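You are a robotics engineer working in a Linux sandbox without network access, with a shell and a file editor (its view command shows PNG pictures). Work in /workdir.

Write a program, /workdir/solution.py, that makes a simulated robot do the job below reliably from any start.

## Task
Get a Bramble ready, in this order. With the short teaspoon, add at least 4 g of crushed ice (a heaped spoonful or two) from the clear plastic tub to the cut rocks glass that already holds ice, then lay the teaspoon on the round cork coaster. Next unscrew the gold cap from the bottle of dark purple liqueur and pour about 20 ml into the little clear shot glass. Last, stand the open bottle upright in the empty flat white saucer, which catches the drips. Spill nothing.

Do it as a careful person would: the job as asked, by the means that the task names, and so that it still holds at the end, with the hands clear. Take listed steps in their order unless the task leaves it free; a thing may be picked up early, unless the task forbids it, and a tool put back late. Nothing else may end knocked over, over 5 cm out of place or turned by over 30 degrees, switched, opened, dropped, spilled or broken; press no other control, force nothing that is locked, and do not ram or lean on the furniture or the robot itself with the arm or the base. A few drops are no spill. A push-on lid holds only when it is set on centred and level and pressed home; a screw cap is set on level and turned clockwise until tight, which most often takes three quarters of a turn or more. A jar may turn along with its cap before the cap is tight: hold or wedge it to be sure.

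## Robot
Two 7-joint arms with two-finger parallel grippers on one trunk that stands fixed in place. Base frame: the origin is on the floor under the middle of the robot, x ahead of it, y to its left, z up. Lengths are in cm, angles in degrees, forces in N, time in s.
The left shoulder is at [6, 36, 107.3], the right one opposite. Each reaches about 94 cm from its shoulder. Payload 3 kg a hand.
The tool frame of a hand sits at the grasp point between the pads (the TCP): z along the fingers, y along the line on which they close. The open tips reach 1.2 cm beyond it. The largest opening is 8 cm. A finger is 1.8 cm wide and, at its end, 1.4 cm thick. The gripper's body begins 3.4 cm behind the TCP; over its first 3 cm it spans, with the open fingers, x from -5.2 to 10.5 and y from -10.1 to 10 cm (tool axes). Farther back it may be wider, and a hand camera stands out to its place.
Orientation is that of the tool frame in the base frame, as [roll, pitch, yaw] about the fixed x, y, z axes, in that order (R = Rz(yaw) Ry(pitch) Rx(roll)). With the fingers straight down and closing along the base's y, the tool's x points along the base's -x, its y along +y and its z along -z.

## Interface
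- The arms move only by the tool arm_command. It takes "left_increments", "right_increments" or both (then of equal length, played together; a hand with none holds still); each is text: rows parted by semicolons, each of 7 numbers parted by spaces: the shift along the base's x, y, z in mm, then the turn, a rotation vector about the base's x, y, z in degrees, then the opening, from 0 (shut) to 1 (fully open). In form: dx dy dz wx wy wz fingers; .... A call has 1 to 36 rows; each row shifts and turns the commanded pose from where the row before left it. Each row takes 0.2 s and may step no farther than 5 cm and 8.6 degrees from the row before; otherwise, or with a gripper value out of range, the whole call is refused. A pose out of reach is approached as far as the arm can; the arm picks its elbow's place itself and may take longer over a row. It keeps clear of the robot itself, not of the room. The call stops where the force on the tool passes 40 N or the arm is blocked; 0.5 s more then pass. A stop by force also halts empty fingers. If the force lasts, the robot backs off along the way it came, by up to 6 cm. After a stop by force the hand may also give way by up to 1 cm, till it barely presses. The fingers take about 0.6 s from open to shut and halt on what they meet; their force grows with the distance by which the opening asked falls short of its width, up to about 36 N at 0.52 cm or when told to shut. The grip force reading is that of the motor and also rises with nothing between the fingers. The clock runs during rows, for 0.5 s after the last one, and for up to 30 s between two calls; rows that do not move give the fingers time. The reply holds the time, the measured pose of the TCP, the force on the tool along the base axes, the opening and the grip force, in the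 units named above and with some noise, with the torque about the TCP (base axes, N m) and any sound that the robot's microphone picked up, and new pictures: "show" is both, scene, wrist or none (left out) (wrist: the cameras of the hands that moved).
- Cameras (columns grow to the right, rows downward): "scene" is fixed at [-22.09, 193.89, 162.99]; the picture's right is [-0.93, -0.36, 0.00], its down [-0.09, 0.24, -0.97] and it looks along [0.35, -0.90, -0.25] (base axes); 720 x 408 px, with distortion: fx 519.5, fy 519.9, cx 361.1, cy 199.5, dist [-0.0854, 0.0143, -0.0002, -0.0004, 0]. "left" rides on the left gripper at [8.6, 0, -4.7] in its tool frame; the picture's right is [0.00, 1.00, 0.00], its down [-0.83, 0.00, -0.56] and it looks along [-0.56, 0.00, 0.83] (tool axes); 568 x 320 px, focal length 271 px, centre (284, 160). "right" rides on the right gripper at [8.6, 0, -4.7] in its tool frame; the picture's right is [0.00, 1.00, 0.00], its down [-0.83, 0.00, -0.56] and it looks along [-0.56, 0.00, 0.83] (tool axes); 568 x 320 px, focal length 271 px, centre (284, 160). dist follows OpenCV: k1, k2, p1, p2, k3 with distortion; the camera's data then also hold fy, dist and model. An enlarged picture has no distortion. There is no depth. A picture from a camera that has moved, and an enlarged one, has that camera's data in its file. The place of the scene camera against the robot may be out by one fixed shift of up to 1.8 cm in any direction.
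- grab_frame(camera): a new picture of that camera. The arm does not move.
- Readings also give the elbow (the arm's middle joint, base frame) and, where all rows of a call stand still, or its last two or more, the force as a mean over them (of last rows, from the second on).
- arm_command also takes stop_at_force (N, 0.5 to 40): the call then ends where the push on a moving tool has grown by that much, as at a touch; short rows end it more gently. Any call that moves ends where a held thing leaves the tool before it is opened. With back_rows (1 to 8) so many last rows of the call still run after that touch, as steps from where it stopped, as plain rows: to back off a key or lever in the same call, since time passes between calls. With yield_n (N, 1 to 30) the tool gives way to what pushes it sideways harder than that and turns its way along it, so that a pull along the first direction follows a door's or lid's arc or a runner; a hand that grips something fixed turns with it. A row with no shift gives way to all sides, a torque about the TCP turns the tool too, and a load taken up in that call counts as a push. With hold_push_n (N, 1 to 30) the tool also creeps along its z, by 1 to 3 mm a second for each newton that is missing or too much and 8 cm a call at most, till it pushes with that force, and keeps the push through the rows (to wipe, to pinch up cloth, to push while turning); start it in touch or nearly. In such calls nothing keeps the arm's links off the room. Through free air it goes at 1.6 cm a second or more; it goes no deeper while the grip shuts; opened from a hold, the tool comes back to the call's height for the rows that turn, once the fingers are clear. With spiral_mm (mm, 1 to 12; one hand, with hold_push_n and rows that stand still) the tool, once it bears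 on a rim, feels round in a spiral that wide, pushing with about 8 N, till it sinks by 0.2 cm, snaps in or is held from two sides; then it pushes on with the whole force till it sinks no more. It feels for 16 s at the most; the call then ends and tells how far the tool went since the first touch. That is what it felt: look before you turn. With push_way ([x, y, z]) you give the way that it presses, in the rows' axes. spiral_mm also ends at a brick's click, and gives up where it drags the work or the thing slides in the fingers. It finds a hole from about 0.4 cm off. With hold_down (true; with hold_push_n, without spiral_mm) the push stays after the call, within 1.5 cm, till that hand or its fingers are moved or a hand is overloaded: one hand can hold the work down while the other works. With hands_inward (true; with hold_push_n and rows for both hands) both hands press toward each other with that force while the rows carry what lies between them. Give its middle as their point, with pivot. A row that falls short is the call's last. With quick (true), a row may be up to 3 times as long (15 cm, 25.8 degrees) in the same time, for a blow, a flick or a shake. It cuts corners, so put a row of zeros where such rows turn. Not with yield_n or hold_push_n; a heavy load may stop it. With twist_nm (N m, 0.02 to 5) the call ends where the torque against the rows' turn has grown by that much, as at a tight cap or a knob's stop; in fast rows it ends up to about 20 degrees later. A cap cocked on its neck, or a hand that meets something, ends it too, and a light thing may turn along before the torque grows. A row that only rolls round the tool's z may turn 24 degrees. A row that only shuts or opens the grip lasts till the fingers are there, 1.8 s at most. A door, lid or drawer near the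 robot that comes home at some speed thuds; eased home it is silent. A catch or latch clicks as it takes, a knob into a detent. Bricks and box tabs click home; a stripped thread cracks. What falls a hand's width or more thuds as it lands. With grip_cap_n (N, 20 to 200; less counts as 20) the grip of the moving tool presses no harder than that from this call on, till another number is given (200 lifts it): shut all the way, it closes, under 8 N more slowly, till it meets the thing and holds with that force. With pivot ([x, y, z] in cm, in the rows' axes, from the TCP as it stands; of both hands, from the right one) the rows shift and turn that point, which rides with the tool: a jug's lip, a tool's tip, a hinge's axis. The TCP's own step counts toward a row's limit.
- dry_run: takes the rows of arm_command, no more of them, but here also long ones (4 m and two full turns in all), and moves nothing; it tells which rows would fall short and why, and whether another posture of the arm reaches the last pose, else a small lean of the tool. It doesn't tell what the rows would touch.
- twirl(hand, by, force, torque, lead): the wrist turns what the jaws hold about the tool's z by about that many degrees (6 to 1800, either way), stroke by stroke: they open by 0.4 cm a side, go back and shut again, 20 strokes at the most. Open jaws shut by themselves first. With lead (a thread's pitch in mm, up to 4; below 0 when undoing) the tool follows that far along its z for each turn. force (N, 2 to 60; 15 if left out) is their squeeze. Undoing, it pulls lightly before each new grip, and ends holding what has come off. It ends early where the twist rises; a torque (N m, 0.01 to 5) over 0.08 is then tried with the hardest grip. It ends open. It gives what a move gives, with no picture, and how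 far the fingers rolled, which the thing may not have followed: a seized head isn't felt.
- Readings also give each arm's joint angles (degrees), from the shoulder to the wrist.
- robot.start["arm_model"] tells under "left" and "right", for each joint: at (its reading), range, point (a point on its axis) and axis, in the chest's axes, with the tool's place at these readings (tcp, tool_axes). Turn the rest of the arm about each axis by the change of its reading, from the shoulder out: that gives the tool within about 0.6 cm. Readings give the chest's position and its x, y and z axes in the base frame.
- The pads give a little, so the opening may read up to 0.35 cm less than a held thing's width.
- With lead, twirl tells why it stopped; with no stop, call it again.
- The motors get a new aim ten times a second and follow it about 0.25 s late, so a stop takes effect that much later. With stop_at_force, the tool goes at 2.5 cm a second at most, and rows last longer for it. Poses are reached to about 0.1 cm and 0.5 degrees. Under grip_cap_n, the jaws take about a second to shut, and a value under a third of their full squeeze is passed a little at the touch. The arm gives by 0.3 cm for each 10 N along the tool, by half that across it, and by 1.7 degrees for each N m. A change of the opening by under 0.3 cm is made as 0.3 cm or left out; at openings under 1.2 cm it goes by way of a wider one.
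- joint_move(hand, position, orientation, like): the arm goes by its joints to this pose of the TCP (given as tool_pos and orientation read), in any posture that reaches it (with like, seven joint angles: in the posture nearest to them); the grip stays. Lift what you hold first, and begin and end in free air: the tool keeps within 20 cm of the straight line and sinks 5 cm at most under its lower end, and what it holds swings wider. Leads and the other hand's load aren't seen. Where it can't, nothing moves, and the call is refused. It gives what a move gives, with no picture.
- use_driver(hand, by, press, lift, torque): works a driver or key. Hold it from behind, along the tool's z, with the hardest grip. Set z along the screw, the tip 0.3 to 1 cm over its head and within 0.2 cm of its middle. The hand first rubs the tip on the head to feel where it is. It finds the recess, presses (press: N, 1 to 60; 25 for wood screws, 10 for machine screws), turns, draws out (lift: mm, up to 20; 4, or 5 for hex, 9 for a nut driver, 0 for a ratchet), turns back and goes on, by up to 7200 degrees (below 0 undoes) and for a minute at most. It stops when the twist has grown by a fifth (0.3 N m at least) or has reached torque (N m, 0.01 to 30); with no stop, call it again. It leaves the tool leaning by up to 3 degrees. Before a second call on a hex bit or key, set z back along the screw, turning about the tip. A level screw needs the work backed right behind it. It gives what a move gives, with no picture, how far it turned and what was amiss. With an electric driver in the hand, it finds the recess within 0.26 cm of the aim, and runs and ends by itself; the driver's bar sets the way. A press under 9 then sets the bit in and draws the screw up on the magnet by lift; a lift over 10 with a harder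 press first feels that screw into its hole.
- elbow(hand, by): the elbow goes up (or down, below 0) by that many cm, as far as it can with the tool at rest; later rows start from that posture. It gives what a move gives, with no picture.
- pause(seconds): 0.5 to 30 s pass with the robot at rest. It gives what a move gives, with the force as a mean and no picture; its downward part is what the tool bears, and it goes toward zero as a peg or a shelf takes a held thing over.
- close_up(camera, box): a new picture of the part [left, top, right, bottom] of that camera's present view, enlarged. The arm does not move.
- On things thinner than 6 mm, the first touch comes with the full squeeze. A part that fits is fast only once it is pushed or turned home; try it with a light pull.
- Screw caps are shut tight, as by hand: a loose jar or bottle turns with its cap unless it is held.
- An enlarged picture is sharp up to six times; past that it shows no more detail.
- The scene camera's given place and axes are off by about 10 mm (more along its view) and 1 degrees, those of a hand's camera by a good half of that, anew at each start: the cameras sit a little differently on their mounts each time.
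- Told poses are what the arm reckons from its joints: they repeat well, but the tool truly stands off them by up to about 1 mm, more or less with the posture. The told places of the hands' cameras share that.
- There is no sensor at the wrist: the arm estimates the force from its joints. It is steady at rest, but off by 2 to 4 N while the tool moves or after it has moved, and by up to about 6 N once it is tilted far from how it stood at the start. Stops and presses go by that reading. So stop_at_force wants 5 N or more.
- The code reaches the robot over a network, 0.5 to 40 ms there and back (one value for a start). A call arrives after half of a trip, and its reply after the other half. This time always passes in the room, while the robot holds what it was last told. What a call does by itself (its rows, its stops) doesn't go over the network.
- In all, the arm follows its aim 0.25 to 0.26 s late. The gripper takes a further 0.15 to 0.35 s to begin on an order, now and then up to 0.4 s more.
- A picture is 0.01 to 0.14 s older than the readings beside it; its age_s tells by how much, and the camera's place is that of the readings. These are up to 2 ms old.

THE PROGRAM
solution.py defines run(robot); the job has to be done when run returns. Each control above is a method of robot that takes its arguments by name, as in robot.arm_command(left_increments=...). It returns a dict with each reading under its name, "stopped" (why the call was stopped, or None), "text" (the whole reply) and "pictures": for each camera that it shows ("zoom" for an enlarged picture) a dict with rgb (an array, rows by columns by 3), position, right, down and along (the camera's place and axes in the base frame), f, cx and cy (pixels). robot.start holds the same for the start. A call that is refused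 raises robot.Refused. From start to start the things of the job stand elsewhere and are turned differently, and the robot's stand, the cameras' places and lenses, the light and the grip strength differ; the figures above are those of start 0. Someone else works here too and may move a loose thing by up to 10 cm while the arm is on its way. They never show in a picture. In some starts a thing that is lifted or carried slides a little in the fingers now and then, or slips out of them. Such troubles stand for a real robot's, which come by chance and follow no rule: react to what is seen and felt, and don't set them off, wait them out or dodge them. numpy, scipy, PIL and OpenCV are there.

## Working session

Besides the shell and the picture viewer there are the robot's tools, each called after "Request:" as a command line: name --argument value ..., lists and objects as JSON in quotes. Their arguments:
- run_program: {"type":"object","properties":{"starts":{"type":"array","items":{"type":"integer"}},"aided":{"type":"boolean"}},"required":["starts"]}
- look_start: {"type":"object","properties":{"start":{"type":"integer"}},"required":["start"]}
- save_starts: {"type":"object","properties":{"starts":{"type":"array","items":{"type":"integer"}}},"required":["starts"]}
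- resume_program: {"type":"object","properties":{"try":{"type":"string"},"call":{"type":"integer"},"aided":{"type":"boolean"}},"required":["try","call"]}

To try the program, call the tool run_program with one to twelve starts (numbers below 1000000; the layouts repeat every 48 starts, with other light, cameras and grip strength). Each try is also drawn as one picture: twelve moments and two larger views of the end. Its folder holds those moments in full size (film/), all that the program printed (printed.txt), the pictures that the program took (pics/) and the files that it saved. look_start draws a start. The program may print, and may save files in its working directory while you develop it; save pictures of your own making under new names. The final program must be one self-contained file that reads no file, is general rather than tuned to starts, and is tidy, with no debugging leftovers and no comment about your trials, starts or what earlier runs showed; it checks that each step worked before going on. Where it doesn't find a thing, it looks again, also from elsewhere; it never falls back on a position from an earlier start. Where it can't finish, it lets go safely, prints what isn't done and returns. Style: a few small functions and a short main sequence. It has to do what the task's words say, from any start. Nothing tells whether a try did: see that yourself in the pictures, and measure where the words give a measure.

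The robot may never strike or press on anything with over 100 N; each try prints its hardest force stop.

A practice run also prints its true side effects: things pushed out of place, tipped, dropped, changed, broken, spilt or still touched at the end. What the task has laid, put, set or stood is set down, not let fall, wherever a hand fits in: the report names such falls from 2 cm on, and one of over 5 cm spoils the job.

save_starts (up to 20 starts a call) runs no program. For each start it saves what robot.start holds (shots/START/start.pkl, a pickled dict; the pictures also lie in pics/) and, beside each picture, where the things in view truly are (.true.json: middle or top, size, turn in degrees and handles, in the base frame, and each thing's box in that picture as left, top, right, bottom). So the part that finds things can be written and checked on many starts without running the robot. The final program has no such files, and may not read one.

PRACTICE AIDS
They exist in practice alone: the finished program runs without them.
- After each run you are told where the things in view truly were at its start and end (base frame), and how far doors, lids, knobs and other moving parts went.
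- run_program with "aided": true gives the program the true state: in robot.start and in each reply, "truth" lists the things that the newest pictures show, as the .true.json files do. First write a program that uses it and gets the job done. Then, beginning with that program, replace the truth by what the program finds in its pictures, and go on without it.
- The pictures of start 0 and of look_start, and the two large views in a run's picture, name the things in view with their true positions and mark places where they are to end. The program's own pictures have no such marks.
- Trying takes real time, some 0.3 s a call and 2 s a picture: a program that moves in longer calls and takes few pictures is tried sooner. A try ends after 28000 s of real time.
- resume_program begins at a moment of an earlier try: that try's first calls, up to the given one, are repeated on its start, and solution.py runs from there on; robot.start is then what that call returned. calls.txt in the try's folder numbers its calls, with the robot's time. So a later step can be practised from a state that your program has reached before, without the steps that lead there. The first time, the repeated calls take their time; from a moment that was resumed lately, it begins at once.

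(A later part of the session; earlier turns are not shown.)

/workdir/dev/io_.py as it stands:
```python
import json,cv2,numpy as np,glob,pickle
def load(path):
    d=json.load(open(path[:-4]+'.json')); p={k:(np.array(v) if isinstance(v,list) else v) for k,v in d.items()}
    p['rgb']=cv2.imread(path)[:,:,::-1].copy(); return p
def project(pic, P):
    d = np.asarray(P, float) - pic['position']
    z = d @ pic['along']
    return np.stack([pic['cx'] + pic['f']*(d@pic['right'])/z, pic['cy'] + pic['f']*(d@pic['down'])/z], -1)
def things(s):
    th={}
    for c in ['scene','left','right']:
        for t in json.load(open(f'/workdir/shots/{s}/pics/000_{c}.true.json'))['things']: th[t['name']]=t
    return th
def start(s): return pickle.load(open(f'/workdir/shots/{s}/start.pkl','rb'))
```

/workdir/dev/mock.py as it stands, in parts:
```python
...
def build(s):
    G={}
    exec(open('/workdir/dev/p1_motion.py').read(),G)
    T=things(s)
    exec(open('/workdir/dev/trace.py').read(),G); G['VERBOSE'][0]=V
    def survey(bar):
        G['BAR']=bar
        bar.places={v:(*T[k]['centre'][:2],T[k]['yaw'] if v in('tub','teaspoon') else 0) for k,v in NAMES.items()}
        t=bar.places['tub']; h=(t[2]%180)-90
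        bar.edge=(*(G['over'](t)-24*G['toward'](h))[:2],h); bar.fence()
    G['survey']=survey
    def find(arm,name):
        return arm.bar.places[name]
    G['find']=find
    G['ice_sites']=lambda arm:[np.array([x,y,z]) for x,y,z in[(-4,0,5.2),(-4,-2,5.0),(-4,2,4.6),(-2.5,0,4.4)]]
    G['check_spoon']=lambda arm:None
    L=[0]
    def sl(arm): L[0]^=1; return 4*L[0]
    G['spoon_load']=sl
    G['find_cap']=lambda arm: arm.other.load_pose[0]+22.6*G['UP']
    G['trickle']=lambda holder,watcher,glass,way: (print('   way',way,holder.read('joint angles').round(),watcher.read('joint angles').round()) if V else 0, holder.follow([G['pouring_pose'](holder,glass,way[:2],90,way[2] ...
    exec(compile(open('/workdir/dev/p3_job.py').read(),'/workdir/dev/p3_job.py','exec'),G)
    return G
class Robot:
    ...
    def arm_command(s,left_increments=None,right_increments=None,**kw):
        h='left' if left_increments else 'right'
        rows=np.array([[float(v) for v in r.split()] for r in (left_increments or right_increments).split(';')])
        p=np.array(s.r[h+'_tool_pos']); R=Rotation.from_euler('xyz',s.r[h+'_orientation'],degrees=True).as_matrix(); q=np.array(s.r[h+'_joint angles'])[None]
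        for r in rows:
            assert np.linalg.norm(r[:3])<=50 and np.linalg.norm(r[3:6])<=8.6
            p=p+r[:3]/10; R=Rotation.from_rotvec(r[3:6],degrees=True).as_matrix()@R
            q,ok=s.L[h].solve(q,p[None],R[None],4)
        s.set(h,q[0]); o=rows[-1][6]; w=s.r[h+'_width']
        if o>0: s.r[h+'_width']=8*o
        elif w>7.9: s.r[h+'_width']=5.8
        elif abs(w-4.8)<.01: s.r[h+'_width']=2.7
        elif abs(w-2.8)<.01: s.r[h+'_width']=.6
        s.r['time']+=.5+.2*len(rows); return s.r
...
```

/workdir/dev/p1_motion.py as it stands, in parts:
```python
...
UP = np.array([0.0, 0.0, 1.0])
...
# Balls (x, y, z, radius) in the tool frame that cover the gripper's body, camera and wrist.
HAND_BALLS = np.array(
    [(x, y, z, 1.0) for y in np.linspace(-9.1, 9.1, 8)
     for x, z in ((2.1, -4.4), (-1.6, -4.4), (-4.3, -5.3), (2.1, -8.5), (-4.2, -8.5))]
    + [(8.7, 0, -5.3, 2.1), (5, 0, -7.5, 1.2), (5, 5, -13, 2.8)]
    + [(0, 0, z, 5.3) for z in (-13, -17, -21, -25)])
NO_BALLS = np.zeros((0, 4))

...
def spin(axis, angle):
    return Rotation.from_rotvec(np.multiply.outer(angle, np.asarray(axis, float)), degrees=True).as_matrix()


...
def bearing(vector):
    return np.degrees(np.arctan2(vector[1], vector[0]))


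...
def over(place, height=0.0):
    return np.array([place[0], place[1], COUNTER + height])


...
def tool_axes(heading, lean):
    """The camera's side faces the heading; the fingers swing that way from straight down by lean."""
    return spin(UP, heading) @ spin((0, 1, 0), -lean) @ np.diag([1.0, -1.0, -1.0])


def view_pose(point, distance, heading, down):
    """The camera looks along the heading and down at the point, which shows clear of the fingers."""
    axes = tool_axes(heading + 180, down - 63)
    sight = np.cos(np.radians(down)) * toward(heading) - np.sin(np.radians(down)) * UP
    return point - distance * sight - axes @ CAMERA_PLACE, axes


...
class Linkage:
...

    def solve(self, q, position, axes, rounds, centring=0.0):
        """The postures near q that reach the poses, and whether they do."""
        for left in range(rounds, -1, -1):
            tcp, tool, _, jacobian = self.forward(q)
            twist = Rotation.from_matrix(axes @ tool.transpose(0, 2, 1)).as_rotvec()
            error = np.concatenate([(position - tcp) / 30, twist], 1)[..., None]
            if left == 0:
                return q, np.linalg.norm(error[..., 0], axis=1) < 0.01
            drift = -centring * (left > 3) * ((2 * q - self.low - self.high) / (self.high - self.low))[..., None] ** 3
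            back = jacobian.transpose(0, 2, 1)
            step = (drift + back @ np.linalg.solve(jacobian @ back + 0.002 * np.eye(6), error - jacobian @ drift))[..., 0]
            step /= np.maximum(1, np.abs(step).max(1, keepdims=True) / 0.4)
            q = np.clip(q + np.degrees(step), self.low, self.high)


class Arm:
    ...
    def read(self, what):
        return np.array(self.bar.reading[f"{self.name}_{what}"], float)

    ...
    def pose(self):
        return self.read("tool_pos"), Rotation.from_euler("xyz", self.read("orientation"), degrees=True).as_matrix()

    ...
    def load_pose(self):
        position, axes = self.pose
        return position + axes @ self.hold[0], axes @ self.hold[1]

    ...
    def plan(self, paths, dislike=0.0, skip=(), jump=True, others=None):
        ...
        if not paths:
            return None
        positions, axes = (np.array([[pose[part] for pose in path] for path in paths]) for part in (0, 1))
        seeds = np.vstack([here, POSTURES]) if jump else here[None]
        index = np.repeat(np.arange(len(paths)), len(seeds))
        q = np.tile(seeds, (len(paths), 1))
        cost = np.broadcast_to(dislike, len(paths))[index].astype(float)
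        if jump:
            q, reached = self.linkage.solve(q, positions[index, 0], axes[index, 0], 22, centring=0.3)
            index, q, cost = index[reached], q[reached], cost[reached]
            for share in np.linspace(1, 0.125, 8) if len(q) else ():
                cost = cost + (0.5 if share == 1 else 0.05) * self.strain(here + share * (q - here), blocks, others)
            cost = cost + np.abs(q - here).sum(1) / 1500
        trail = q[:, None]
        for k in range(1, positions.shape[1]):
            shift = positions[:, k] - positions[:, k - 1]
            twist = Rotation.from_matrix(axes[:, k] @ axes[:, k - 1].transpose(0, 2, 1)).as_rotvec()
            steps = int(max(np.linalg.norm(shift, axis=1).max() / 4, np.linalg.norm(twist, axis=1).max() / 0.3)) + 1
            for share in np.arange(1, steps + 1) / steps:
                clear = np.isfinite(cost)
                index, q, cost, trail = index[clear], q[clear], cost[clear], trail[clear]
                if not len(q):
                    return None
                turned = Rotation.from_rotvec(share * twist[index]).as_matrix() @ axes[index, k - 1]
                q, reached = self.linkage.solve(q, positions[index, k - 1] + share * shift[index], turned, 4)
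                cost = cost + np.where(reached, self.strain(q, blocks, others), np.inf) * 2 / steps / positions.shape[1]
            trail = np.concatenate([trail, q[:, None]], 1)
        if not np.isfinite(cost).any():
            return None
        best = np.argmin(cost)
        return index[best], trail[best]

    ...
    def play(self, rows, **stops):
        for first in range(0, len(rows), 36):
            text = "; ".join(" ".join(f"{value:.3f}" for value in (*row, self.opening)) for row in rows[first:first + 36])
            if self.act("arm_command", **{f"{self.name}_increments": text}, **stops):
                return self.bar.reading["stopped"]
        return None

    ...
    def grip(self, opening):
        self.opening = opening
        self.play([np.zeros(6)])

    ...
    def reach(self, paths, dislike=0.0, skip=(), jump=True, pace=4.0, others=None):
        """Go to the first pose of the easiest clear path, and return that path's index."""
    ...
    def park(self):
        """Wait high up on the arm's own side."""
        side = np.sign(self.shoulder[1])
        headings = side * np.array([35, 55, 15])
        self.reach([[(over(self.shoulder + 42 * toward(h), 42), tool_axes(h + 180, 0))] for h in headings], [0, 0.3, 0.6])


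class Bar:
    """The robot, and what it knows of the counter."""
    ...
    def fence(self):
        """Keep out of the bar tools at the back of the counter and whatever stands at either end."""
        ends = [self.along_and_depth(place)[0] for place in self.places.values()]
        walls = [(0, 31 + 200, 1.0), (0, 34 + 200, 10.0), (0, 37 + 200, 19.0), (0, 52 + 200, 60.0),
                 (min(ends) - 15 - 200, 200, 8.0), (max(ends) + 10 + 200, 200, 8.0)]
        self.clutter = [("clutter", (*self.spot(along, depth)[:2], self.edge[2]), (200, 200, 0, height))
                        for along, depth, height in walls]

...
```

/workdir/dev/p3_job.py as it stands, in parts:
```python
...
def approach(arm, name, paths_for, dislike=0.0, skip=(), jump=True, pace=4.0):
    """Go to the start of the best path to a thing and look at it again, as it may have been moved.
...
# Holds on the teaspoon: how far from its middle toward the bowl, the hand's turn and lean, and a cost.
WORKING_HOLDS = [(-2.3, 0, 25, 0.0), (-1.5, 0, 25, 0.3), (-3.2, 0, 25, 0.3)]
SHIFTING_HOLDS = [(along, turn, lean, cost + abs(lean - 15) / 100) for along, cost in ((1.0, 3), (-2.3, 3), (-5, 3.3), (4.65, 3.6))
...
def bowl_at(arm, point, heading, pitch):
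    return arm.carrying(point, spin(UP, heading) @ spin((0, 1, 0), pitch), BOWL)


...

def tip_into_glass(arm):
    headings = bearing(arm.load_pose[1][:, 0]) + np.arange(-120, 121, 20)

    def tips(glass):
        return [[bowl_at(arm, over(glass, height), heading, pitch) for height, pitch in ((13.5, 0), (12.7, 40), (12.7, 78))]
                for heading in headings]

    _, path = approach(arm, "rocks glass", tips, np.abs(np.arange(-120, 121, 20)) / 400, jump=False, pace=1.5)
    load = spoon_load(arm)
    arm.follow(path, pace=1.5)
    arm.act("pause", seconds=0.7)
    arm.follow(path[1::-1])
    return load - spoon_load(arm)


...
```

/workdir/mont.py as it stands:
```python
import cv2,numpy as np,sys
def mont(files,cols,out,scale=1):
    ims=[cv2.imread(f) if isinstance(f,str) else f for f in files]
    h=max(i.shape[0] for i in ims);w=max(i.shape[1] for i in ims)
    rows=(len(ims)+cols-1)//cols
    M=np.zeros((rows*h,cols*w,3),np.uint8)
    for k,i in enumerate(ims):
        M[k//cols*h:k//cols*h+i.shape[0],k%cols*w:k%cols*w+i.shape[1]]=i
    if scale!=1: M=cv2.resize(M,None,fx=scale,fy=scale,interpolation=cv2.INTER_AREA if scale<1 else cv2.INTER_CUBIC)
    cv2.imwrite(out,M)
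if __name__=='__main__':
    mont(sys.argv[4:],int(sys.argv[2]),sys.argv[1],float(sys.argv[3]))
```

```bash
cd /workdir; grep -rh -i "fall short" runs/*/printed.txt | cut -c1-600 | head; grep -h "^go left" runs/009_start0/printed.txt | cut -c1-120; python3 -c "
import pickle;s=pickle.load(open('shots/0/start.pkl','rb'));print(s['arm_model']['left']['range'])"
```

```text
{'stopped': None, 'text': 'right hand would fall short: row 2 (row 2: the arm is stretched; short by 21.4 cm and 0.0 degrees; no clear posture reaches the last pose from here)', 'right hand would fall short': 'row 2 (row 2: the arm is stretched; short by 21.4 cm and 0.0 degrees; no clear posture reaches the last pose from here)', 'truth': [{'name': 'teaspoon', 'centre': [56.4, 19.3, 90.7], 'size': [14.0, 2.9, 1.4], 'yaw': 16.0, 'tilt': 0, 'foot_top_z': [90.0, 91.4], 'handles': [[54.5, 18.8, 90.7]]}, {'name': 'ice tub', 'centre': [72.0, 25.0, 94.3], 'size': [17.8, 12.6, 8.6], 'yaw': 90.0, 'tilt
go left [ 74.   29.9 108.8] err 0.05 0.4 [33.4, 28.4, -31.5, 81.5, -0.8, 74.9, 95.2] t 28.8 F [0.2, -0.2, 0.7] T [-0.07,
go left [ 74.   27.7 102.9] err 0.11 0.2 [15.1, 27.4, -17.4, 89.5, 35.9, 68.8, 74.7] t 34.9 F [-0.9, 0.8, 3.0] T [0.08, 
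go left [ 76.2   9.1 102.9] err 0.15 0.4 [17.3, 56.0, -6.4, 38.5, 27.4, 96.8, 64.0] t 38.2 F [-0.4, 0.4, 1.6] T [-0.06, 
go left [ 73.    5.2 109.3] err 0.07 0.4 [59.4, 36.4, -35.3, 78.2, -26.5, 65.6, 91.0] t 41.5 F [2.7, 1.8, 0.2] T [-0.15,
go left [ 72.2   4.3 109.6] err 0.08 0.4 [65.4, 37.5, -39.4, 81.0, -35.7, 65.2, 98.1] t 42.8 F [1.3, 2.2, 0.1] T [-0.04,
go left [ 73.7   9.2 108.8] err 0.02 0.2 [38.4, 37.0, -24.1, 65.5, 9.4, 80.2, 87.1] t 46.2 F [0.3, 1.2, 1.2] T [-0.19, 0
go left [ 71.   29.9 108.8] err 0.14 0.4 [38.0, 22.5, -34.5, 90.7, -2.3, 71.8, 96.4] t 48.0 F [0.1, -0.8, 1.1] T [0.18, 
go left [ 71.   27.7 102.9] err 0.11 0.4 [22.0, 22.4, -24.2, 97.6, 37.0, 67.0, 72.8] t 53.9 F [-2.8, 0.2, 1.3] T [0.12, 
go left [ 76.2   9.1 102.9] err 0.08 0.1 [18.8, 56.8, -11.0, 37.7, 31.5, 97.8, 63.0] t 57.2 F [-1.1, 2.1, 0.6] T [-0.24,
go left [ 72.2   4.3 109.6] err 0.16 0.3 [69.8, 40.7, -46.7, 80.9, -29.4, 63.8, 95.5] t 61.1 F [-0.2, 2.7, 0.2] T [-0.09
go left [ 73.7   9.2 108.8] err 0.12 0.5 [42.0, 38.1, -29.9, 65.3, 13.3, 80.6, 85.0] t 64.7 F [1.2, 1.0, -0.8] T [-0.06,
go left [ 60.   41.  112.4] err 0.10 0.1 [27.2, 0.0, -40.5, 111.6, 25.0, 75.8, 68.9] t 67.1 F [-1.0, 1.4, 1.8] T [0.01, 
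go left [ 55.3  37.4 100.2] err 0.09 0.3 [33.2, -7.4, -40.4, 138.6, 28.1, 44.8, 83.3] t 68.4 F [-0.6, 1.4, 3.1] T [0.04,
go left [55.3 37.4 93.2] err 0.09 0.3 [34.0, 3.5, -40.5, 139.3, 43.9, 40.5, 69.1] t 69.3 F [-0.8, 0.8, 0.8] T [0.0, -0.0
go left [55.3 37.4 91.6] err 0.50 0.3 [33.6, 5.3, -39.8, 139.4, 46.8, 39.9, 66.6] t 71.6 F [-0.7, 0.7, 1.3] T [0.0, -0.0
go left [ 55.4  37.3 110.1] err 0.12 0.0 [28.5, -16.3, -35.1, 132.0, 17.7, 56.4, 94.8] t 74.4 F [-1.1, 0.3, -0.7] T [-0.
go left [ 60.2  14.  113. ] err 0.08 0.2 [46.6, 11.5, -28.3, 94.8, 8.2, 84.0, 16.9] t 77.7 F [-1.0, 1.5, -0.2] T [-0.19,
[[-164.0, 164.0], [-99.0, 99.0], [-164.0, 164.0], [6.0, 174.0], [-164.0, 164.0], [-33.0, 179.0], [-209.0, 119.0]]
```

```bash
cd /workdir; python3 - <<'E'
s=open('/workdir/dev/p1_motion.py').read()
s=s.replace('''    def solve(self, q, position, axes, rounds, centring=0.0):
        """The postures near q that reach the poses, and whether they do."""''','''    def solve(self, q, position, axes, rounds, power):
        """The postures near q that reach the poses, and whether they do.

        The elbow gives way to keep the joints from their limits: only near them if the power is high.
        """''')
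s=s.replace("drift = -centring * (left > 3) * ((2 * q - self.low - self.high) / (self.high - self.low))[..., None] ** 3","drift = -0.3 * (left > 2) * ((2 * q - self.low - self.high) / (self.high - self.low))[..., None] ** power")
s=s.replace("22, centring=0.3)","22, power=3)").replace("turned, 4)","turned, 5, power=7)")
open('/workdir/dev/p1_motion.py','w').write(s)
s=open('/workdir/dev/mock.py').read()
s=s.replace("R[None],4)","R[None],4,7)")
open('/workdir/dev/mock.py','w').write(s)
s=open('/workdir/dev/p3_job.py').read()
s=s.replace("WORKING_HOLDS = [(-2.3, 0, 25, 0.0), (-1.5, 0, 25, 0.3), (-3.2, 0, 25, 0.3)]","WORKING_HOLDS = [(along, 0, lean, abs(along + 2.3) / 3 + abs(lean - 36) / 40) for along in (-2.3, -1.5, -3.2) for lean in (36, 25)]")
open('/workdir/dev/p3_job.py','w').write(s)
E
export OMP_NUM_THREADS=1 OPENBLAS_NUM_THREADS=1; python3 dev/mock.py -v 0
```

```text
== survey 0.0
== add_ice 0.0
  plan park right 0/3 end [ 40.4 -60.1 132. ] q [ -8. -23. -20. 104.  -8.  98.   8.] ease [33.2 42.4 49.8 69.9  4.3] cpu 0.0
  plan take_spoon left 0/46 end [54.2 18.7 91.7] q [  8.   5.  10. 142. -85.  20. -67.] ease [ 6.   2.4 53.1 29.1  2.2] cpu 0.7
  plan scoop left 3/24 end [ 72.   27.3 103.5] q [ 20.  25. -26.  95.  49.  73.  66.] ease [ 0.9 11.2 57.1 26.7  2.6] cpu 0.2
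  plan FAILED tip_into_glass left 13 [ 30.5  28.6 -39.3  93.9  55.4  77.3  64. ]
     n 2 finite 2 bad [0 0 0 0 0] e.g. [ 57.9  42.8 -53.4  71.2  29.5  82.1  98.2] [ 1.2 20.1 48.7 20.8  2.6]
     n 2 finite 1 bad [0 0 0 1 0] e.g. [ 58.2  51.6 -58.2  58.6  25.4  91.7 101.7] [ 0.8 18.7 48.5 17.3  2. ]
     n 1 finite 1 bad [0 0 0 0 0] e.g. [ 50.7  63.  -60.7  34.2  23.1 106.7 105. ] [ 0.6 17.2 46.6 14.   0.5]
     n 1 finite 0 bad [1 0 0 0 0] e.g. [ 42.4  71.6 -60.1  11.3  16.8 120.1 106.1] [ 0.1 15.  43.2  5.3  1. ]
0 FAIL Setback('the left arm has no clear way') ['add_ice:154', 'tip_into_glass:136', 'approach:12', 'reach:307']
```

```bash
cd /workdir; python3 - <<'E'
s=open('/workdir/dev/p3_job.py').read()
a=s.index("def tip_into_glass"); b=s.index("    load = spoon_load(arm)")
s=s[:a]+'''def tip_into_glass(arm):
    heading = bearing(arm.load_pose[1][:, 0])
    turns = list(product(range(-90, 91, 30), range(-60, 61, 20)))

    def tips(glass):
        return [[bowl_at(arm, over(glass, height), heading + before + during * pitch / 78, pitch)
                 for height, pitch in ((13.5, 0), (12.7, 40), (12.7, 78))] for before, during in turns]

    _, path = approach(arm, "rocks glass", tips, np.abs(turns).sum(1) / 400, jump=False, pace=1.5)
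'''+s[b:]
open('/workdir/dev/p3_job.py','w').write(s)
E
export OMP_NUM_THREADS=1 OPENBLAS_NUM_THREADS=1; python3 dev/mock.py -v 0
```

```text
== survey 0.0
== add_ice 0.0
  plan park right 0/3 end [ 40.4 -60.1 132. ] q [ -8. -23. -20. 104.  -8.  98.   8.] ease [33.2 42.4 49.8 69.9  4.3] cpu 0.0
  plan take_spoon left 0/46 end [54.2 18.7 91.7] q [  8.   5.  10. 142. -85.  20. -67.] ease [ 6.   2.4 53.1 29.1  2.2] cpu 0.8
  plan scoop left 3/24 end [ 72.   27.3 103.5] q [ 20.  25. -26.  95.  49.  73.  66.] ease [ 0.9 11.2 57.1 26.7  2.6] cpu 0.2
  plan tip_into_glass left 23/49 end [ 72.    4.6 109.6] q [ 67.  59. -65.  57.   9.  88.  89.] ease [ 0.9 14.2 40.6 30.   1.8] cpu 0.1
  plan scoop left 3/24 end [ 72.   27.3 103.5] q [ 44.  38. -60.  93.  67.  86.  60.] ease [ 0.5 10.2 48.2 43.7  2.2] cpu 0.2
  plan tip_into_glass left 23/49 end [ 72.    4.6 109.6] q [ 70.  70. -84.  56.  28.  91.  82.] ease [ 0.9 14.2 40.6 28.9  1.9] cpu 0.1
== lay_spoon 62.60000000000001
  plan lay_spoon left 14/18 end [56.1 36.8 92.2] q [ 66.  48. -85. 131.  83.  88.  39.] ease [ 1.3  2.9 45.1 42.8  4.1] cpu 0.3
  plan park left 0/3 end [ 40.4  60.1 132. ] q [  63.   45. -133.  102.   33.  109.  -32.] ease [33.4 36.6 49.7 31.2  4.2] cpu 0.0
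== uncap 79.50000000000001
  plan park left 0/3 end [ 40.4  60.1 132. ] q [  62.   46. -133.  101.   34.  110.  -33.] ease [33.4 36.2 49.9 31.3  4.2] cpu 0.0
  plan FAILED take_bottle right 48 [ -7.5 -23.3 -20.2 104.1  -7.9  97.8   7.7]
     n 128 finite 128 bad [0 0 0 0 0] e.g. [  14.4    3.5    8.6  133.6 -148.1   47.5  -21.7] [ 5.4 11.4 35.1 15.9  4.2]
     n 128 finite 98 bad [28  1  0  1  0] e.g. [  14.6    7.8    8.3  132.4 -149.7   50.4  -19.9] [ 2.7  8.7 35.3 14.3  4.4]
     n 98 finite 34 bad [62  1  0  1  0] e.g. [  15.    12.2    7.8  130.9 -151.2   53.1  -18.4] [ 0.   6.  35.6 12.8  4.5]
     n 34 finite 0 bad [34  0  0  0  0] e.g. [  15.1   14.3    7.3  129.  -151.8   53.2  -18.1] [-0.6  5.4 35.9 12.2  4.6]
0 FAIL Setback('the right arm has no clear way') ['uncap:232', 'take_bottle:205', 'approach:12', 'reach:307']
```

```bash
cd /workdir; ls runs/010_start0 runs/010_start0/film runs/011_start0/pics | head -70
```

```text
runs/010_start0:
calls.txt
film
film.png
pics
printed.txt
solution.py

runs/010_start0/film:
00_0s.png
01_0s.png
02_6s.png
03_6s.png
04_13s.png
05_13s.png
06_19s.png
07_19s.png
08_52s.png
09_52s.png
10_53s.png
11_53s.png

runs/011_start0/pics:
020_left.json
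020_left.png
032_zoom.json
032_zoom.png
034_zoom.json
034_zoom.png
036_zoom.json
036_zoom.png
038_zoom.json
038_zoom.png
041_zoom.json
041_zoom.png
043_zoom.json
043_zoom.png
045_zoom.json
045_zoom.png
047_zoom.json
047_zoom.png
049_zoom.json
049_zoom.png
051_zoom.json
051_zoom.png
053_zoom.json
053_zoom.png
056_zoom.json
056_zoom.png
058_zoom.json
058_zoom.png
060_zoom.json
060_zoom.png
063_zoom.json
063_zoom.png
064_zoom.json
064_zoom.png
```

```bash
cd /workdir; python3 mont.py v/m1.png 2 1 runs/010_start0/film/02_6s.png runs/010_start0/film/06_19s.png runs/010_start0/film/10_53s.png runs/011_start0/film/06*.png; python3 -c "
import cv2;print(cv2.imread('v/m1.png').shape)"
```

```text
(800, 1280, 3)
```

View /workdir/v/m1.png

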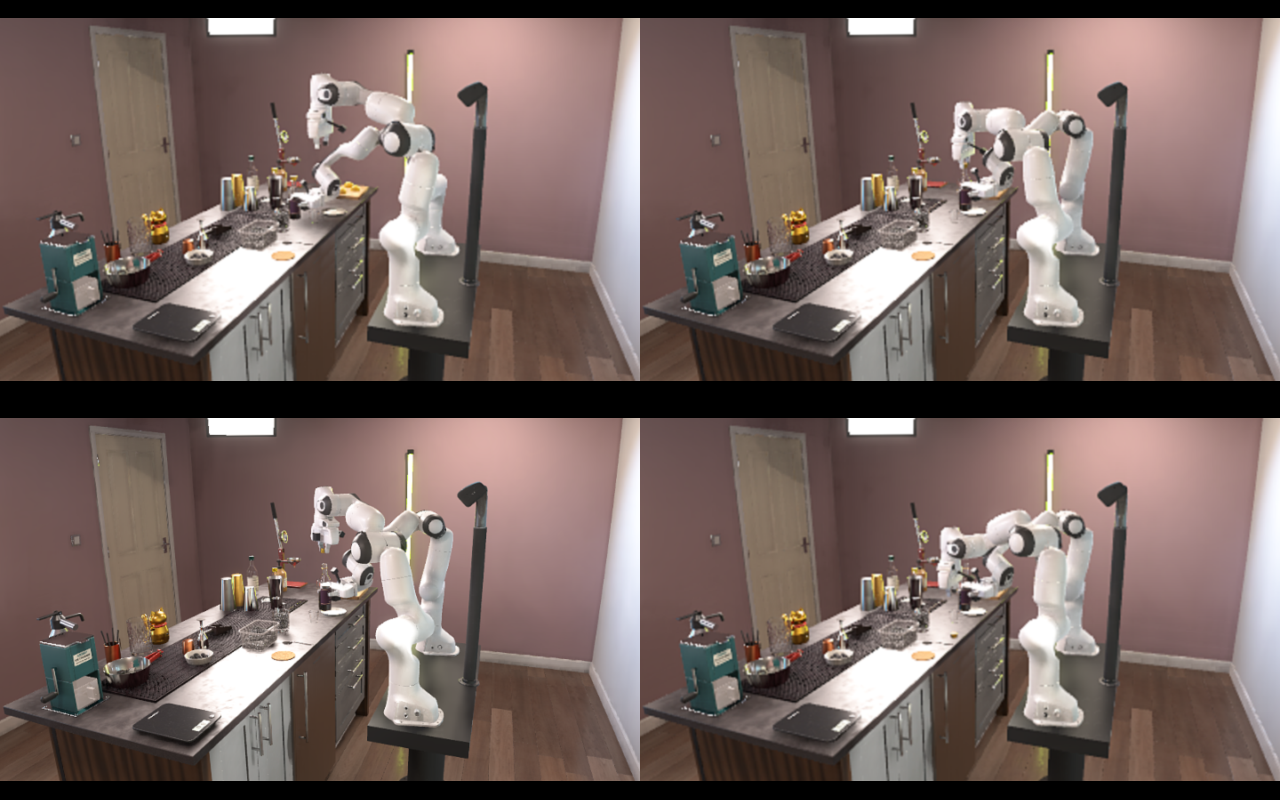

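```bash
cd /workdir; cat > dev/e7.py <<'E'


def run(robot):
    bar = Bar(robot); L, R = bar.arms
    bar.places = {"tub": (72, 25, 90), "coaster": (56.6, 33.9, 0), "rocks glass": (71.7, 3.7, 0), "bottle": (73.4, -16.3, 0)}
    bar.edge = (48, 25, 0); bar.fence(); bar.clutter = bar.clutter[:4]
    # pictures of the left hand
    L.reach([[(np.array([50, 10, 125.]), tool_axes(180, 0))]])
    for hd, dn, P in ((90, 0, [50, 10, 133.]), (50, -25, [50, 10, 131.])):
        try:
            R.reach([[view_pose(np.array(P), 32, hd, dn)]]); robot.grab_frame(camera="right")
        except Exception as e: print(e)
    L.reach([[(np.array([50, 10, 125.]), tool_axes(90, 0))]]); robot.grab_frame(camera="right")
    R.park()
    L.grip(0.0)
    for a, b in [(65, 0), (65, 25), (65, -25), (65, 55), (65, -55), (45, 90), (45, -90), (30, 90), (45, 50), (45, -50), (45, 130), (45, -130), (45, 180), (80, 12), (80, -12), (84, 0)]:
        n = np.array([-np.sin(np.radians(a)) * np.cos(np.radians(b)), np.sin(np.radians(a)) * np.sin(np.radians(b)), np.cos(np.radians(a))])
        base = Rotation.align_vectors([-UP], [n])[0].as_matrix()
        s = HAND_BALLS[:, :3] @ n + HAND_BALLS[:, 3]; h = s.max(); c = HAND_BALLS[s.argmax(), :3]
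        paths = []
        for yaw in range(0, 360, 30):
            A = spin(UP, yaw) @ base; p = np.array([62, 54, 0]) - A @ c; p[2] = 90 + h + 1.5
            paths.append([(p, A)])
        try:
            L.reach(paths)
            st = L.play([(0, 0, -2, 0, 0, 0)] * 30, stop_at_force=7)
            print("dir", a, b, n.round(2).tolist(), "model %.1f real %.1f" % (h, L.pose[0][2] - 90), c, bool(st), L.read("ft_torque"), L.read("contact_force"))
        except Exception as e: print(a, b, repr(e))
E
cat dev/p1_motion.py dev/trace.py dev/e7.py > solution.py
```

```text
(no output)
```

Request:
run_program --starts '[0]' --aided true

```text
start 0: the program ran to its end; ended at 179 s after 72 calls; force stops 0; side effects: spare coaster is still touched; picture: runs/012_start0/film.png
truly, at the start (base frame, cm): teaspoon middle [56.4, 19.3, 90.7], turned 16.0 degrees; ice tub middle [72.0, 25.0, 94.3], turned 90.0 degrees; cut rocks glass middle [71.7, 3.7, 94.8], turned -85.0 degrees; spare coaster middle [56.6, 33.9, 90.3], turned 150.0 degrees; blackberry liqueur bottle middle [73.4, -16.3, 101.1], turned -77.0 degrees; shot glass middle [61.2, -12.6, 93.0], turned 30.0 degrees; lemon slice dish middle [56.8, -30.1, 90.9], turned -125.0 degrees; lid middle [73.4, -16.3, 111.6], turned -77.0 degrees
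truly, at the end (base frame, cm): teaspoon middle [56.4, 19.3, 90.7], turned 16.0 degrees; ice tub middle [72.0, 25.0, 94.3], turned 90.0 degrees; cut rocks glass middle [71.7, 3.7, 94.8], turned -85.0 degrees; spare coaster middle [62.6, 41.0, 90.3], turned 153.0 degrees; blackberry liqueur bottle middle [73.4, -16.3, 101.1], turned -77.0 degrees; shot glass middle [61.2, -12.6, 93.0], turned 30.0 degrees; lemon slice dish middle [56.8, -30.1, 90.9], turned -125.0 degrees; blackberry middle [83.1, 50.1, 92.4], turned -72.0 degrees; blackberry middle [83.1, 52.9, 92.4], turned -141.0 degrees; blackberry middle [85.5, 48.7, 92.4], turned -30.0 degrees; blackberry middle [85.5, 51.5, 92.4], turned 150.0 degrees; berry bowl middle [85.5, 51.5, 92.4], turned 90.0 degrees; blackberry middle [85.5, 54.3, 92.4], turned 150.0 degrees; blackberry middle [87.9, 50.1, 92.5], turned 39.0 degrees; blackberry middle [87.9, 52.9, 92.5], turned 108.0 degrees; copper measure middle [95.0, 45.5, 93.8], turned 90.0 degrees
truly, parts that move: right glass cupboard door turns from 0 (shut) to 108 (open) degrees: 0 at the start, 0 to 0 on the way, 0 at the end
eft 7/12 end [68.6 46.8 95.8] q [-14.  22.  -6. 112.  61.  56. -29.] ease [ 9.2  1.5 59.2 62.4  4. ] cpu 0.2
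dir 45 90 [-0.0, 0.71, 0.71] model 4.3 real 4.2 [ 2.1  9.1 -4.4] True [0.1 0.1 0.2] [-1.2  0.2  3.3]
  plan run left 6/12 end [64.1 63.5 95.8] q [-10.  21.  -8. 113. -59.  48.  25.] ease [ 9.8  1.5 57.8 61.2  4.1] cpu 0.2
dir 45 -90 [-0.0, -0.71, 0.71] model 4.3 real 4.1 [ 2.1 -9.1 -4.4] True [-0.2  0.   0.1] [-1.   0.8  2.5]
  plan run left 7/12 end [68.9 46.3 93.2] q [ -9.  23.  -6. 111.  45.  47. -16.] ease [ 6.1  1.5 58.7 62.6  3.6] cpu 0.2
dir 30 90 [-0.0, 0.5, 0.87] model 1.7 real 1.8 [ 2.1  9.1 -4.4] True [-0.2  0.   0.4] [-1.6  2.5  3.8]
  plan run left 5/12 end [66.4 44.  95.6] q [-12.  24.  -8. 108.  52.  69.   2.] ease [ 6.2  1.5 60.1 66.4  3.7] cpu 0.2
dir 45 50 [-0.45, 0.54, 0.71] model 4.1 real 3.1 [-4.3  9.1 -5.3] True [ 0.1 -0.2  0.3] [-2.7  0.9  2.6]
  plan run left 0/12 end [53.2 47.5 95.6] q [ -6.  22. -17. 107.  24.  94.  67.] ease [ 8.9  1.5 61.  37.7  3.4] cpu 0.2
dir 45 -50 [-0.45, -0.54, 0.71] model 4.1 real 3.2 [-4.3 -9.1 -5.3] True [ 0.1 -0.   0.3] [-2.3  0.9  1.3]
  plan run left 6/12 end [53.  49.8 95.3] q [ -15.   23.  -11.  105.   21.   94. -113.] ease [10.9  1.5 62.2 49.2  3.3] cpu 0.2
dir 45 130 [0.45, 0.54, 0.71] model 3.8 real 3.2 [ 2.1  9.1 -4.4] True [ 0.1 -0.5  0.4] [-3.3  1.4  4.2]
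  plan run left 11/12 end [67.7 45.9 95.3] q [ -19.   27.   -2.  103.   49.   70. -176.] ease [ 5.2  1.5 61.6 32.6  3.5] cpu 0.3
dir 45 -130 [0.45, -0.54, 0.71] model 3.8 real 3.0 [ 2.1 -9.1 -4.4] True [ 0.1 -0.1  0.3] [-1.7  0.7  1.8]
  plan run left 9/12 end [62.  44.1 96. ] q [ -18.   20.   -3.  111.   44.   74. -133.] ease [ 7.1  1.5 60.1 62.9  3.9] cpu 0.2
dir 45 180 [0.71, 0.0, 0.71] model 4.5 real 3.2 [ 8.7  0.  -5.3] True [ 0.2 -0.2  0.4] [-3.1  0.8  2.7]
  plan run left 10/12 end [52.4 57.5 97.6] q [-14.  20.  12. 124. -74.  94. -46.] ease [ 1.6  1.5 54.2 49.9  5. ] cpu 0.2
dir 80 12 [-0.96, 0.2, 0.17] model 6.1 real 4.6 [-4.3  9.1 -5.3] True [-0.2  0.1  0.3] [0.  3.2 1.7]
  plan run left 7/12 end [72.  52.3 97.6] q [  -8.   21.    0.  120. -133.   50.  -15.] ease [ 4.2  1.5 56.3 30.6  3.2] cpu 0.2
dir 80 -12 [-0.96, -0.2, 0.17] model 6.1 real 4.6 [-4.3 -9.1 -5.3] True [ 0.   0.1 -0. ] [0.4 3.2 1.2]
  plan run left 7/12 end [71.5 49.  96.2] q [  -6.   21.   -0.  125. -150.   53.  -16.] ease [ 1.8  1.5 55.9 13.9  2.7] cpu 0.1
dir 84 0 [-0.99, 0.0, 0.1] model 4.7 real 5.1 [-4.3 -9.1 -5.3] True [ 0.   0.2 -0.2] [-2.1  3.1  1.9]
```

```bash
cd /workdir; grep -v "^  plan run" runs/012_start0/printed.txt; python3 mont.py v/m1.png 3 1 runs/012_start0/pics/*right.png
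```

```text
  plan park right 0/3 end [ 40.4 -60.1 132. ] q [-50. -22.  11. 104.   4.  97.  -4.] ease [44.7 42.6 44.4 69.7  4.4] cpu 0.1
dir 65 0 [-0.91, 0.0, 0.42] model 2.7 real 2.8 [-4.3 -9.1 -5.3] True [-0.2  0.3  0.3] [2.2 2.7 2. ]
dir 65 25 [-0.82, 0.38, 0.42] model 5.8 real 3.3 [-4.3  9.1 -5.3] True [-0.3  0.1  0. ] [-0.9  1.3  1.8]
dir 65 -25 [-0.82, -0.38, 0.42] model 5.8 real 3.3 [-4.3 -9.1 -5.3] True [-0.3  0.2  0.4] [1.4 2.1 2.7]
dir 65 55 [-0.52, 0.74, 0.42] model 7.8 real 6.3 [-4.3  9.1 -5.3] True [-0.3  0.1  0.2] [0.  2.7 1.8]
dir 65 -55 [-0.52, -0.74, 0.42] model 7.8 real 6.2 [-4.3 -9.1 -5.3] True [-0.   0.1  0.1] [0.3 2.3 0.1]
dir 45 90 [-0.0, 0.71, 0.71] model 4.3 real 4.2 [ 2.1  9.1 -4.4] True [0.1 0.1 0.2] [-1.2  0.2  3.3]
dir 45 -90 [-0.0, -0.71, 0.71] model 4.3 real 4.1 [ 2.1 -9.1 -4.4] True [-0.2  0.   0.1] [-1.   0.8  2.5]
dir 30 90 [-0.0, 0.5, 0.87] model 1.7 real 1.8 [ 2.1  9.1 -4.4] True [-0.2  0.   0.4] [-1.6  2.5  3.8]
dir 45 50 [-0.45, 0.54, 0.71] model 4.1 real 3.1 [-4.3  9.1 -5.3] True [ 0.1 -0.2  0.3] [-2.7  0.9  2.6]
dir 45 -50 [-0.45, -0.54, 0.71] model 4.1 real 3.2 [-4.3 -9.1 -5.3] True [ 0.1 -0.   0.3] [-2.3  0.9  1.3]
dir 45 130 [0.45, 0.54, 0.71] model 3.8 real 3.2 [ 2.1  9.1 -4.4] True [ 0.1 -0.5  0.4] [-3.3  1.4  4.2]
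dir 45 -130 [0.45, -0.54, 0.71] model 3.8 real 3.0 [ 2.1 -9.1 -4.4] True [ 0.1 -0.1  0.3] [-1.7  0.7  1.8]
dir 45 180 [0.71, 0.0, 0.71] model 4.5 real 3.2 [ 8.7  0.  -5.3] True [ 0.2 -0.2  0.4] [-3.1  0.8  2.7]
dir 80 12 [-0.96, 0.2, 0.17] model 6.1 real 4.6 [-4.3  9.1 -5.3] True [-0.2  0.1  0.3] [0.  3.2 1.7]
dir 80 -12 [-0.96, -0.2, 0.17] model 6.1 real 4.6 [-4.3 -9.1 -5.3] True [ 0.   0.1 -0. ] [0.4 3.2 1.2]
dir 84 0 [-0.99, 0.0, 0.1] model 4.7 real 5.1 [-4.3 -9.1 -5.3] True [ 0.   0.2 -0.2] [-2.1  3.1  1.9]
```

View /workdir/runs/012_start0/film.png

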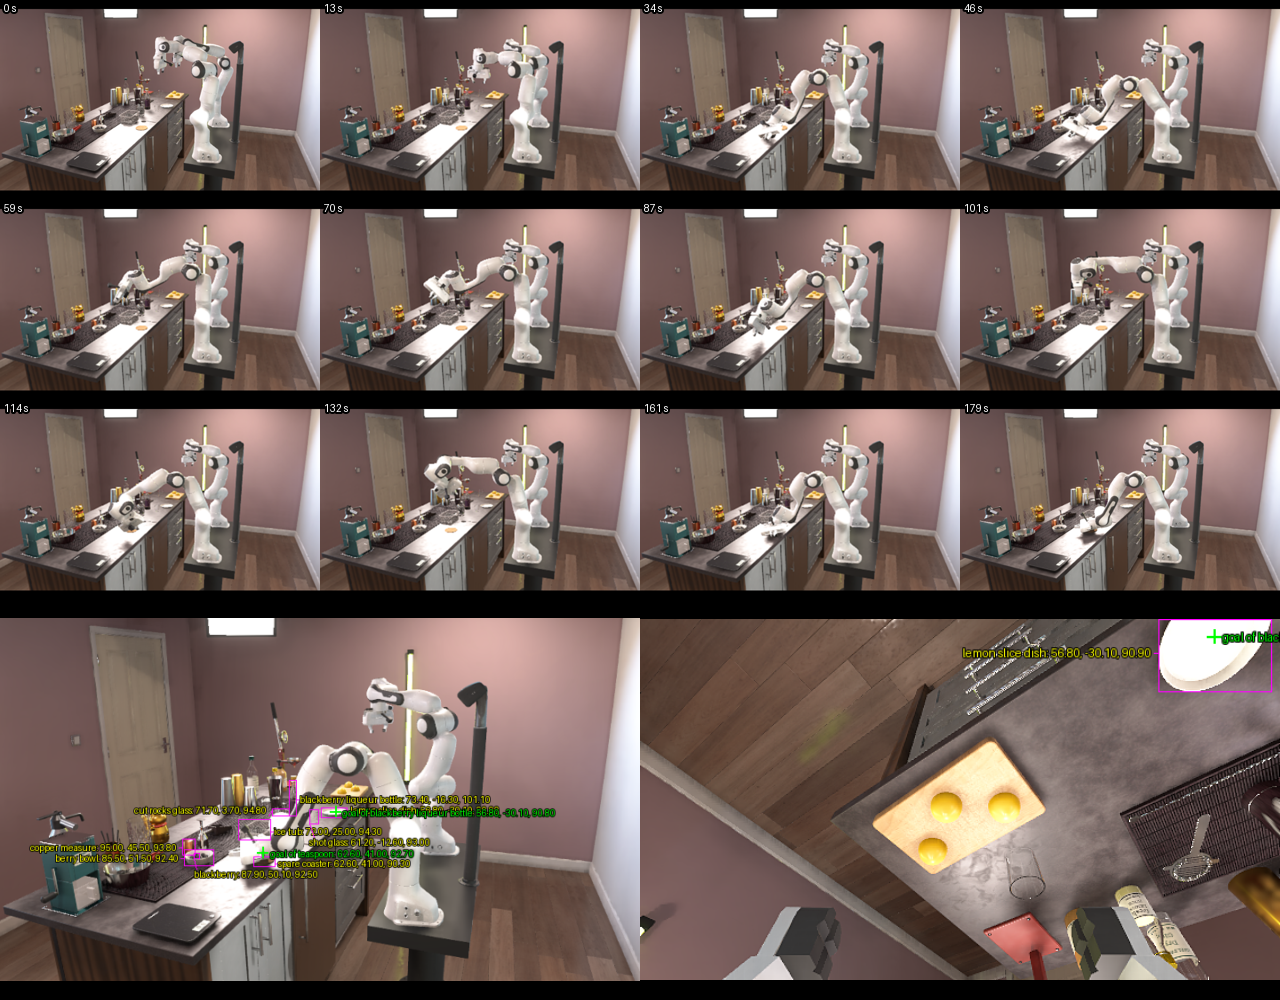

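View /workdir/v/m1.png

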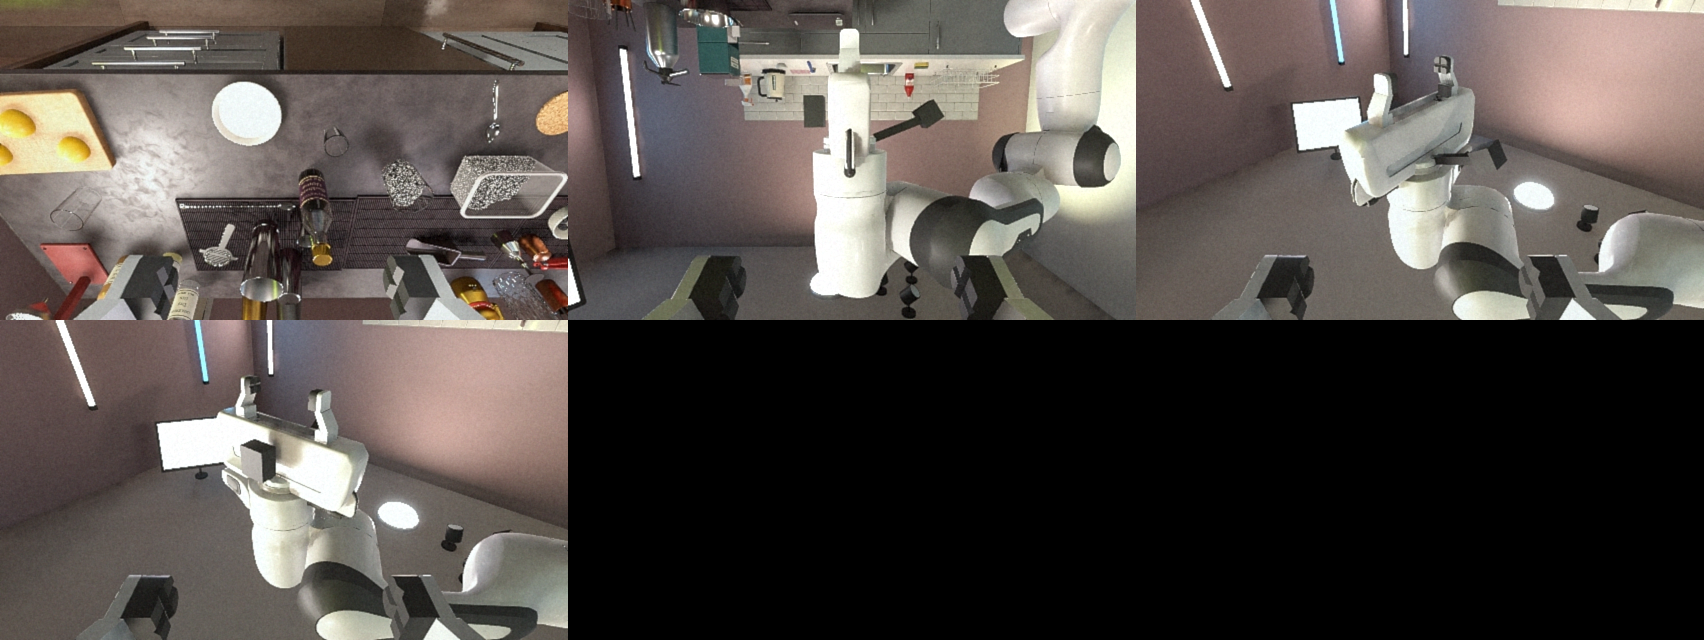

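```bash
cd /workdir; python3 - <<'E'
s=open('/workdir/dev/p1_motion.py').read()
a=s.index("HAND_BALLS = np.array("); b=s.index("NO_BALLS =")
s=s[:a]+'''HAND_BALLS = np.array(
    [(x, y, -4.5, 1.0) for x in (-0.9, 0.9) for y in np.linspace(-9.2, 9.2, 9)]
    + [(0, y, -7.6, 3.2 - abs(y) / 12) for y in np.linspace(-7.8, 7.8, 7)]
    + [(-3.6, 0, -5.6, 2.0), (8.4, 0, -5.6, 2.1), (5, 0, -7.5, 1.2), (5, 5, -13, 2.8)]
    + [(0, 0, z, 5.2) for z in (-13, -17, -21, -25)])
'''+s[b:]
s=s.replace("cost = cost + np.abs(q - here).sum(1) / 1500","cost = cost + np.abs(q - here).sum(1) / 1500 + (q[:, 2] / 120) ** 2")
open('/workdir/dev/p1_motion.py','w').write(s)
E
export OMP_NUM_THREADS=1 OPENBLAS_NUM_THREADS=1; python3 dev/mock.py -v 0
```

```text
== survey 0.0
== add_ice 0.0
  plan park right 0/3 end [ 40.4 -60.1 132. ] q [-24. -22.  -8. 104.  -3.  97.   3.] ease [33.2 42.7 49.6 69.7  4.4] cpu 0.1
  plan take_spoon left 0/46 end [54.2 18.7 91.7] q [  8.   5.  10. 142. -85.  20. -67.] ease [ 6.   2.1 50.7 29.1  2.2] cpu 0.8
  plan scoop left 3/24 end [ 72.   27.3 103.5] q [ 20.  25. -26.  95.  49.  73.  67.] ease [ 0.9 11.  54.1 26.6  2.6] cpu 0.2
  plan tip_into_glass left 23/49 end [ 72.    4.6 109.6] q [ 67.  59. -65.  57.   9.  88.  89.] ease [ 0.9 13.9 40.7 30.   1.8] cpu 0.1
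  plan scoop left 3/24 end [ 72.   27.3 103.5] q [ 20.  25. -25.  95.  49.  73.  67.] ease [ 0.6 10.  54.1 26.6  2.6] cpu 0.3
  plan tip_into_glass left 23/49 end [ 72.    4.6 109.6] q [ 67.  60. -66.  56.  10.  88.  89.] ease [ 0.9 13.9 40.7 30.3  1.8] cpu 0.1
== lay_spoon 62.80000000000001
  plan lay_spoon left 13/18 end [57.1 36.8 92.2] q [ -3.  14.  -8. 125.  40.  63.  43.] ease [ 1.4  2.6 60.1 49.3  4.2] cpu 0.3
  plan park left 0/3 end [ 40.4  60.1 132. ] q [-24. -22.  -8. 104.  -3.  97.   3.] ease [33.4 42.7 56.8 69.7  4.4] cpu 0.1
== uncap 79.70000000000002
  plan park left 0/3 end [ 40.4  60.1 132. ] q [-24. -22.  -8. 104.  -3.  97.   3.] ease [33.4 42.7 56.8 69.7  4.4] cpu 0.1
  plan take_bottle right 5/48 end [ 73.1 -16.4 100.3] q [  1.  21.  12. 119. 157.  46.  11.] ease [ 2.3  5.1 55.6  7.4  2.8] cpu 0.3
  plan carry_bottle right 4/252 end [ 56.9   1.4 100.8] q [ -0.  14.  31. 131. 141.  52.  16.] ease [ 2.3  5.1 52.5  7.6  3.9] cpu 0.3
  plan uncap left 2/12 end [ 57.    1.7 112.5] q [ 37.  10.  -3.  98.   1.  72. -86.] ease [14.1 26.   3.9 75.3  3.2] cpu 0.1
== put_cap_away 140.50000000000003
  plan put_aside left 41/120 end [53.  16.7 91.5] q [ 30.   7.  -8. 135.   2.  38. -61.] ease [ 2.5  5.   7.  38.6  4.2] cpu 1.3
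  plan park left 0/3 end [ 40.4  60.1 132. ] q [-24. -22.  -8. 104.  -3.  97.   3.] ease [33.3 42.7 53.7 69.7  4.4] cpu 0.0
== pour 156.10000000000002
  plan park left 0/3 end [ 40.4  60.1 132. ] q [-24. -22.  -8. 104.  -3.  97.   3.] ease [33.3 42.7 53.7 69.7  4.4] cpu 0.0
  plan pour right 118/336 end [ 67.7 -23.8  99.7] q [ 19.  17.  -6. 108.  -9.  53.  78.] ease [ 0.8  5.5 49.9 23.   3.1] cpu 0.5
  plan pour left 20/101 end [ 63.3  -0.8 102.4] q [  23.   22.    0.  102.   58.   59. -110.] ease [ 2.3  7.8 11.2 72.1  3.7] cpu 0.6
   way (120, 0, 0) [  7.  21.   1. 101.  16.  65.  60.] [  23.   22.    0.  102.   58.   59. -110.]
  plan park left 0/3 end [ 40.4  60.1 132. ] q [-24. -22.  -8. 104.  -3.  97.   3.] ease [33.3 42.7 58.7 69.7  4.4] cpu 0.0
== stand_bottle 180.4
  plan carry_bottle right 14/21 end [ 56.5 -30.2 100.8] q [-13.  -5.  10. 155. 141.  62.  19.] ease [ 0.5  5.6 55.  19.   3.1] cpu 0.0
  plan park left 0/3 end [ 40.4  60.1 132. ] q [-24. -22.  -8. 104.  -3.  97.   3.] ease [33.3 42.7 56.1 69.7  4.4] cpu 0.0
  plan park right 0/3 end [ 40.4 -60.1 132. ] q [-24. -22.  -8. 104.  -3.  97.   3.] ease [31.4 42.7 56.8 69.7  4.4] cpu 0.0
0 ok 200 cpu 6
```

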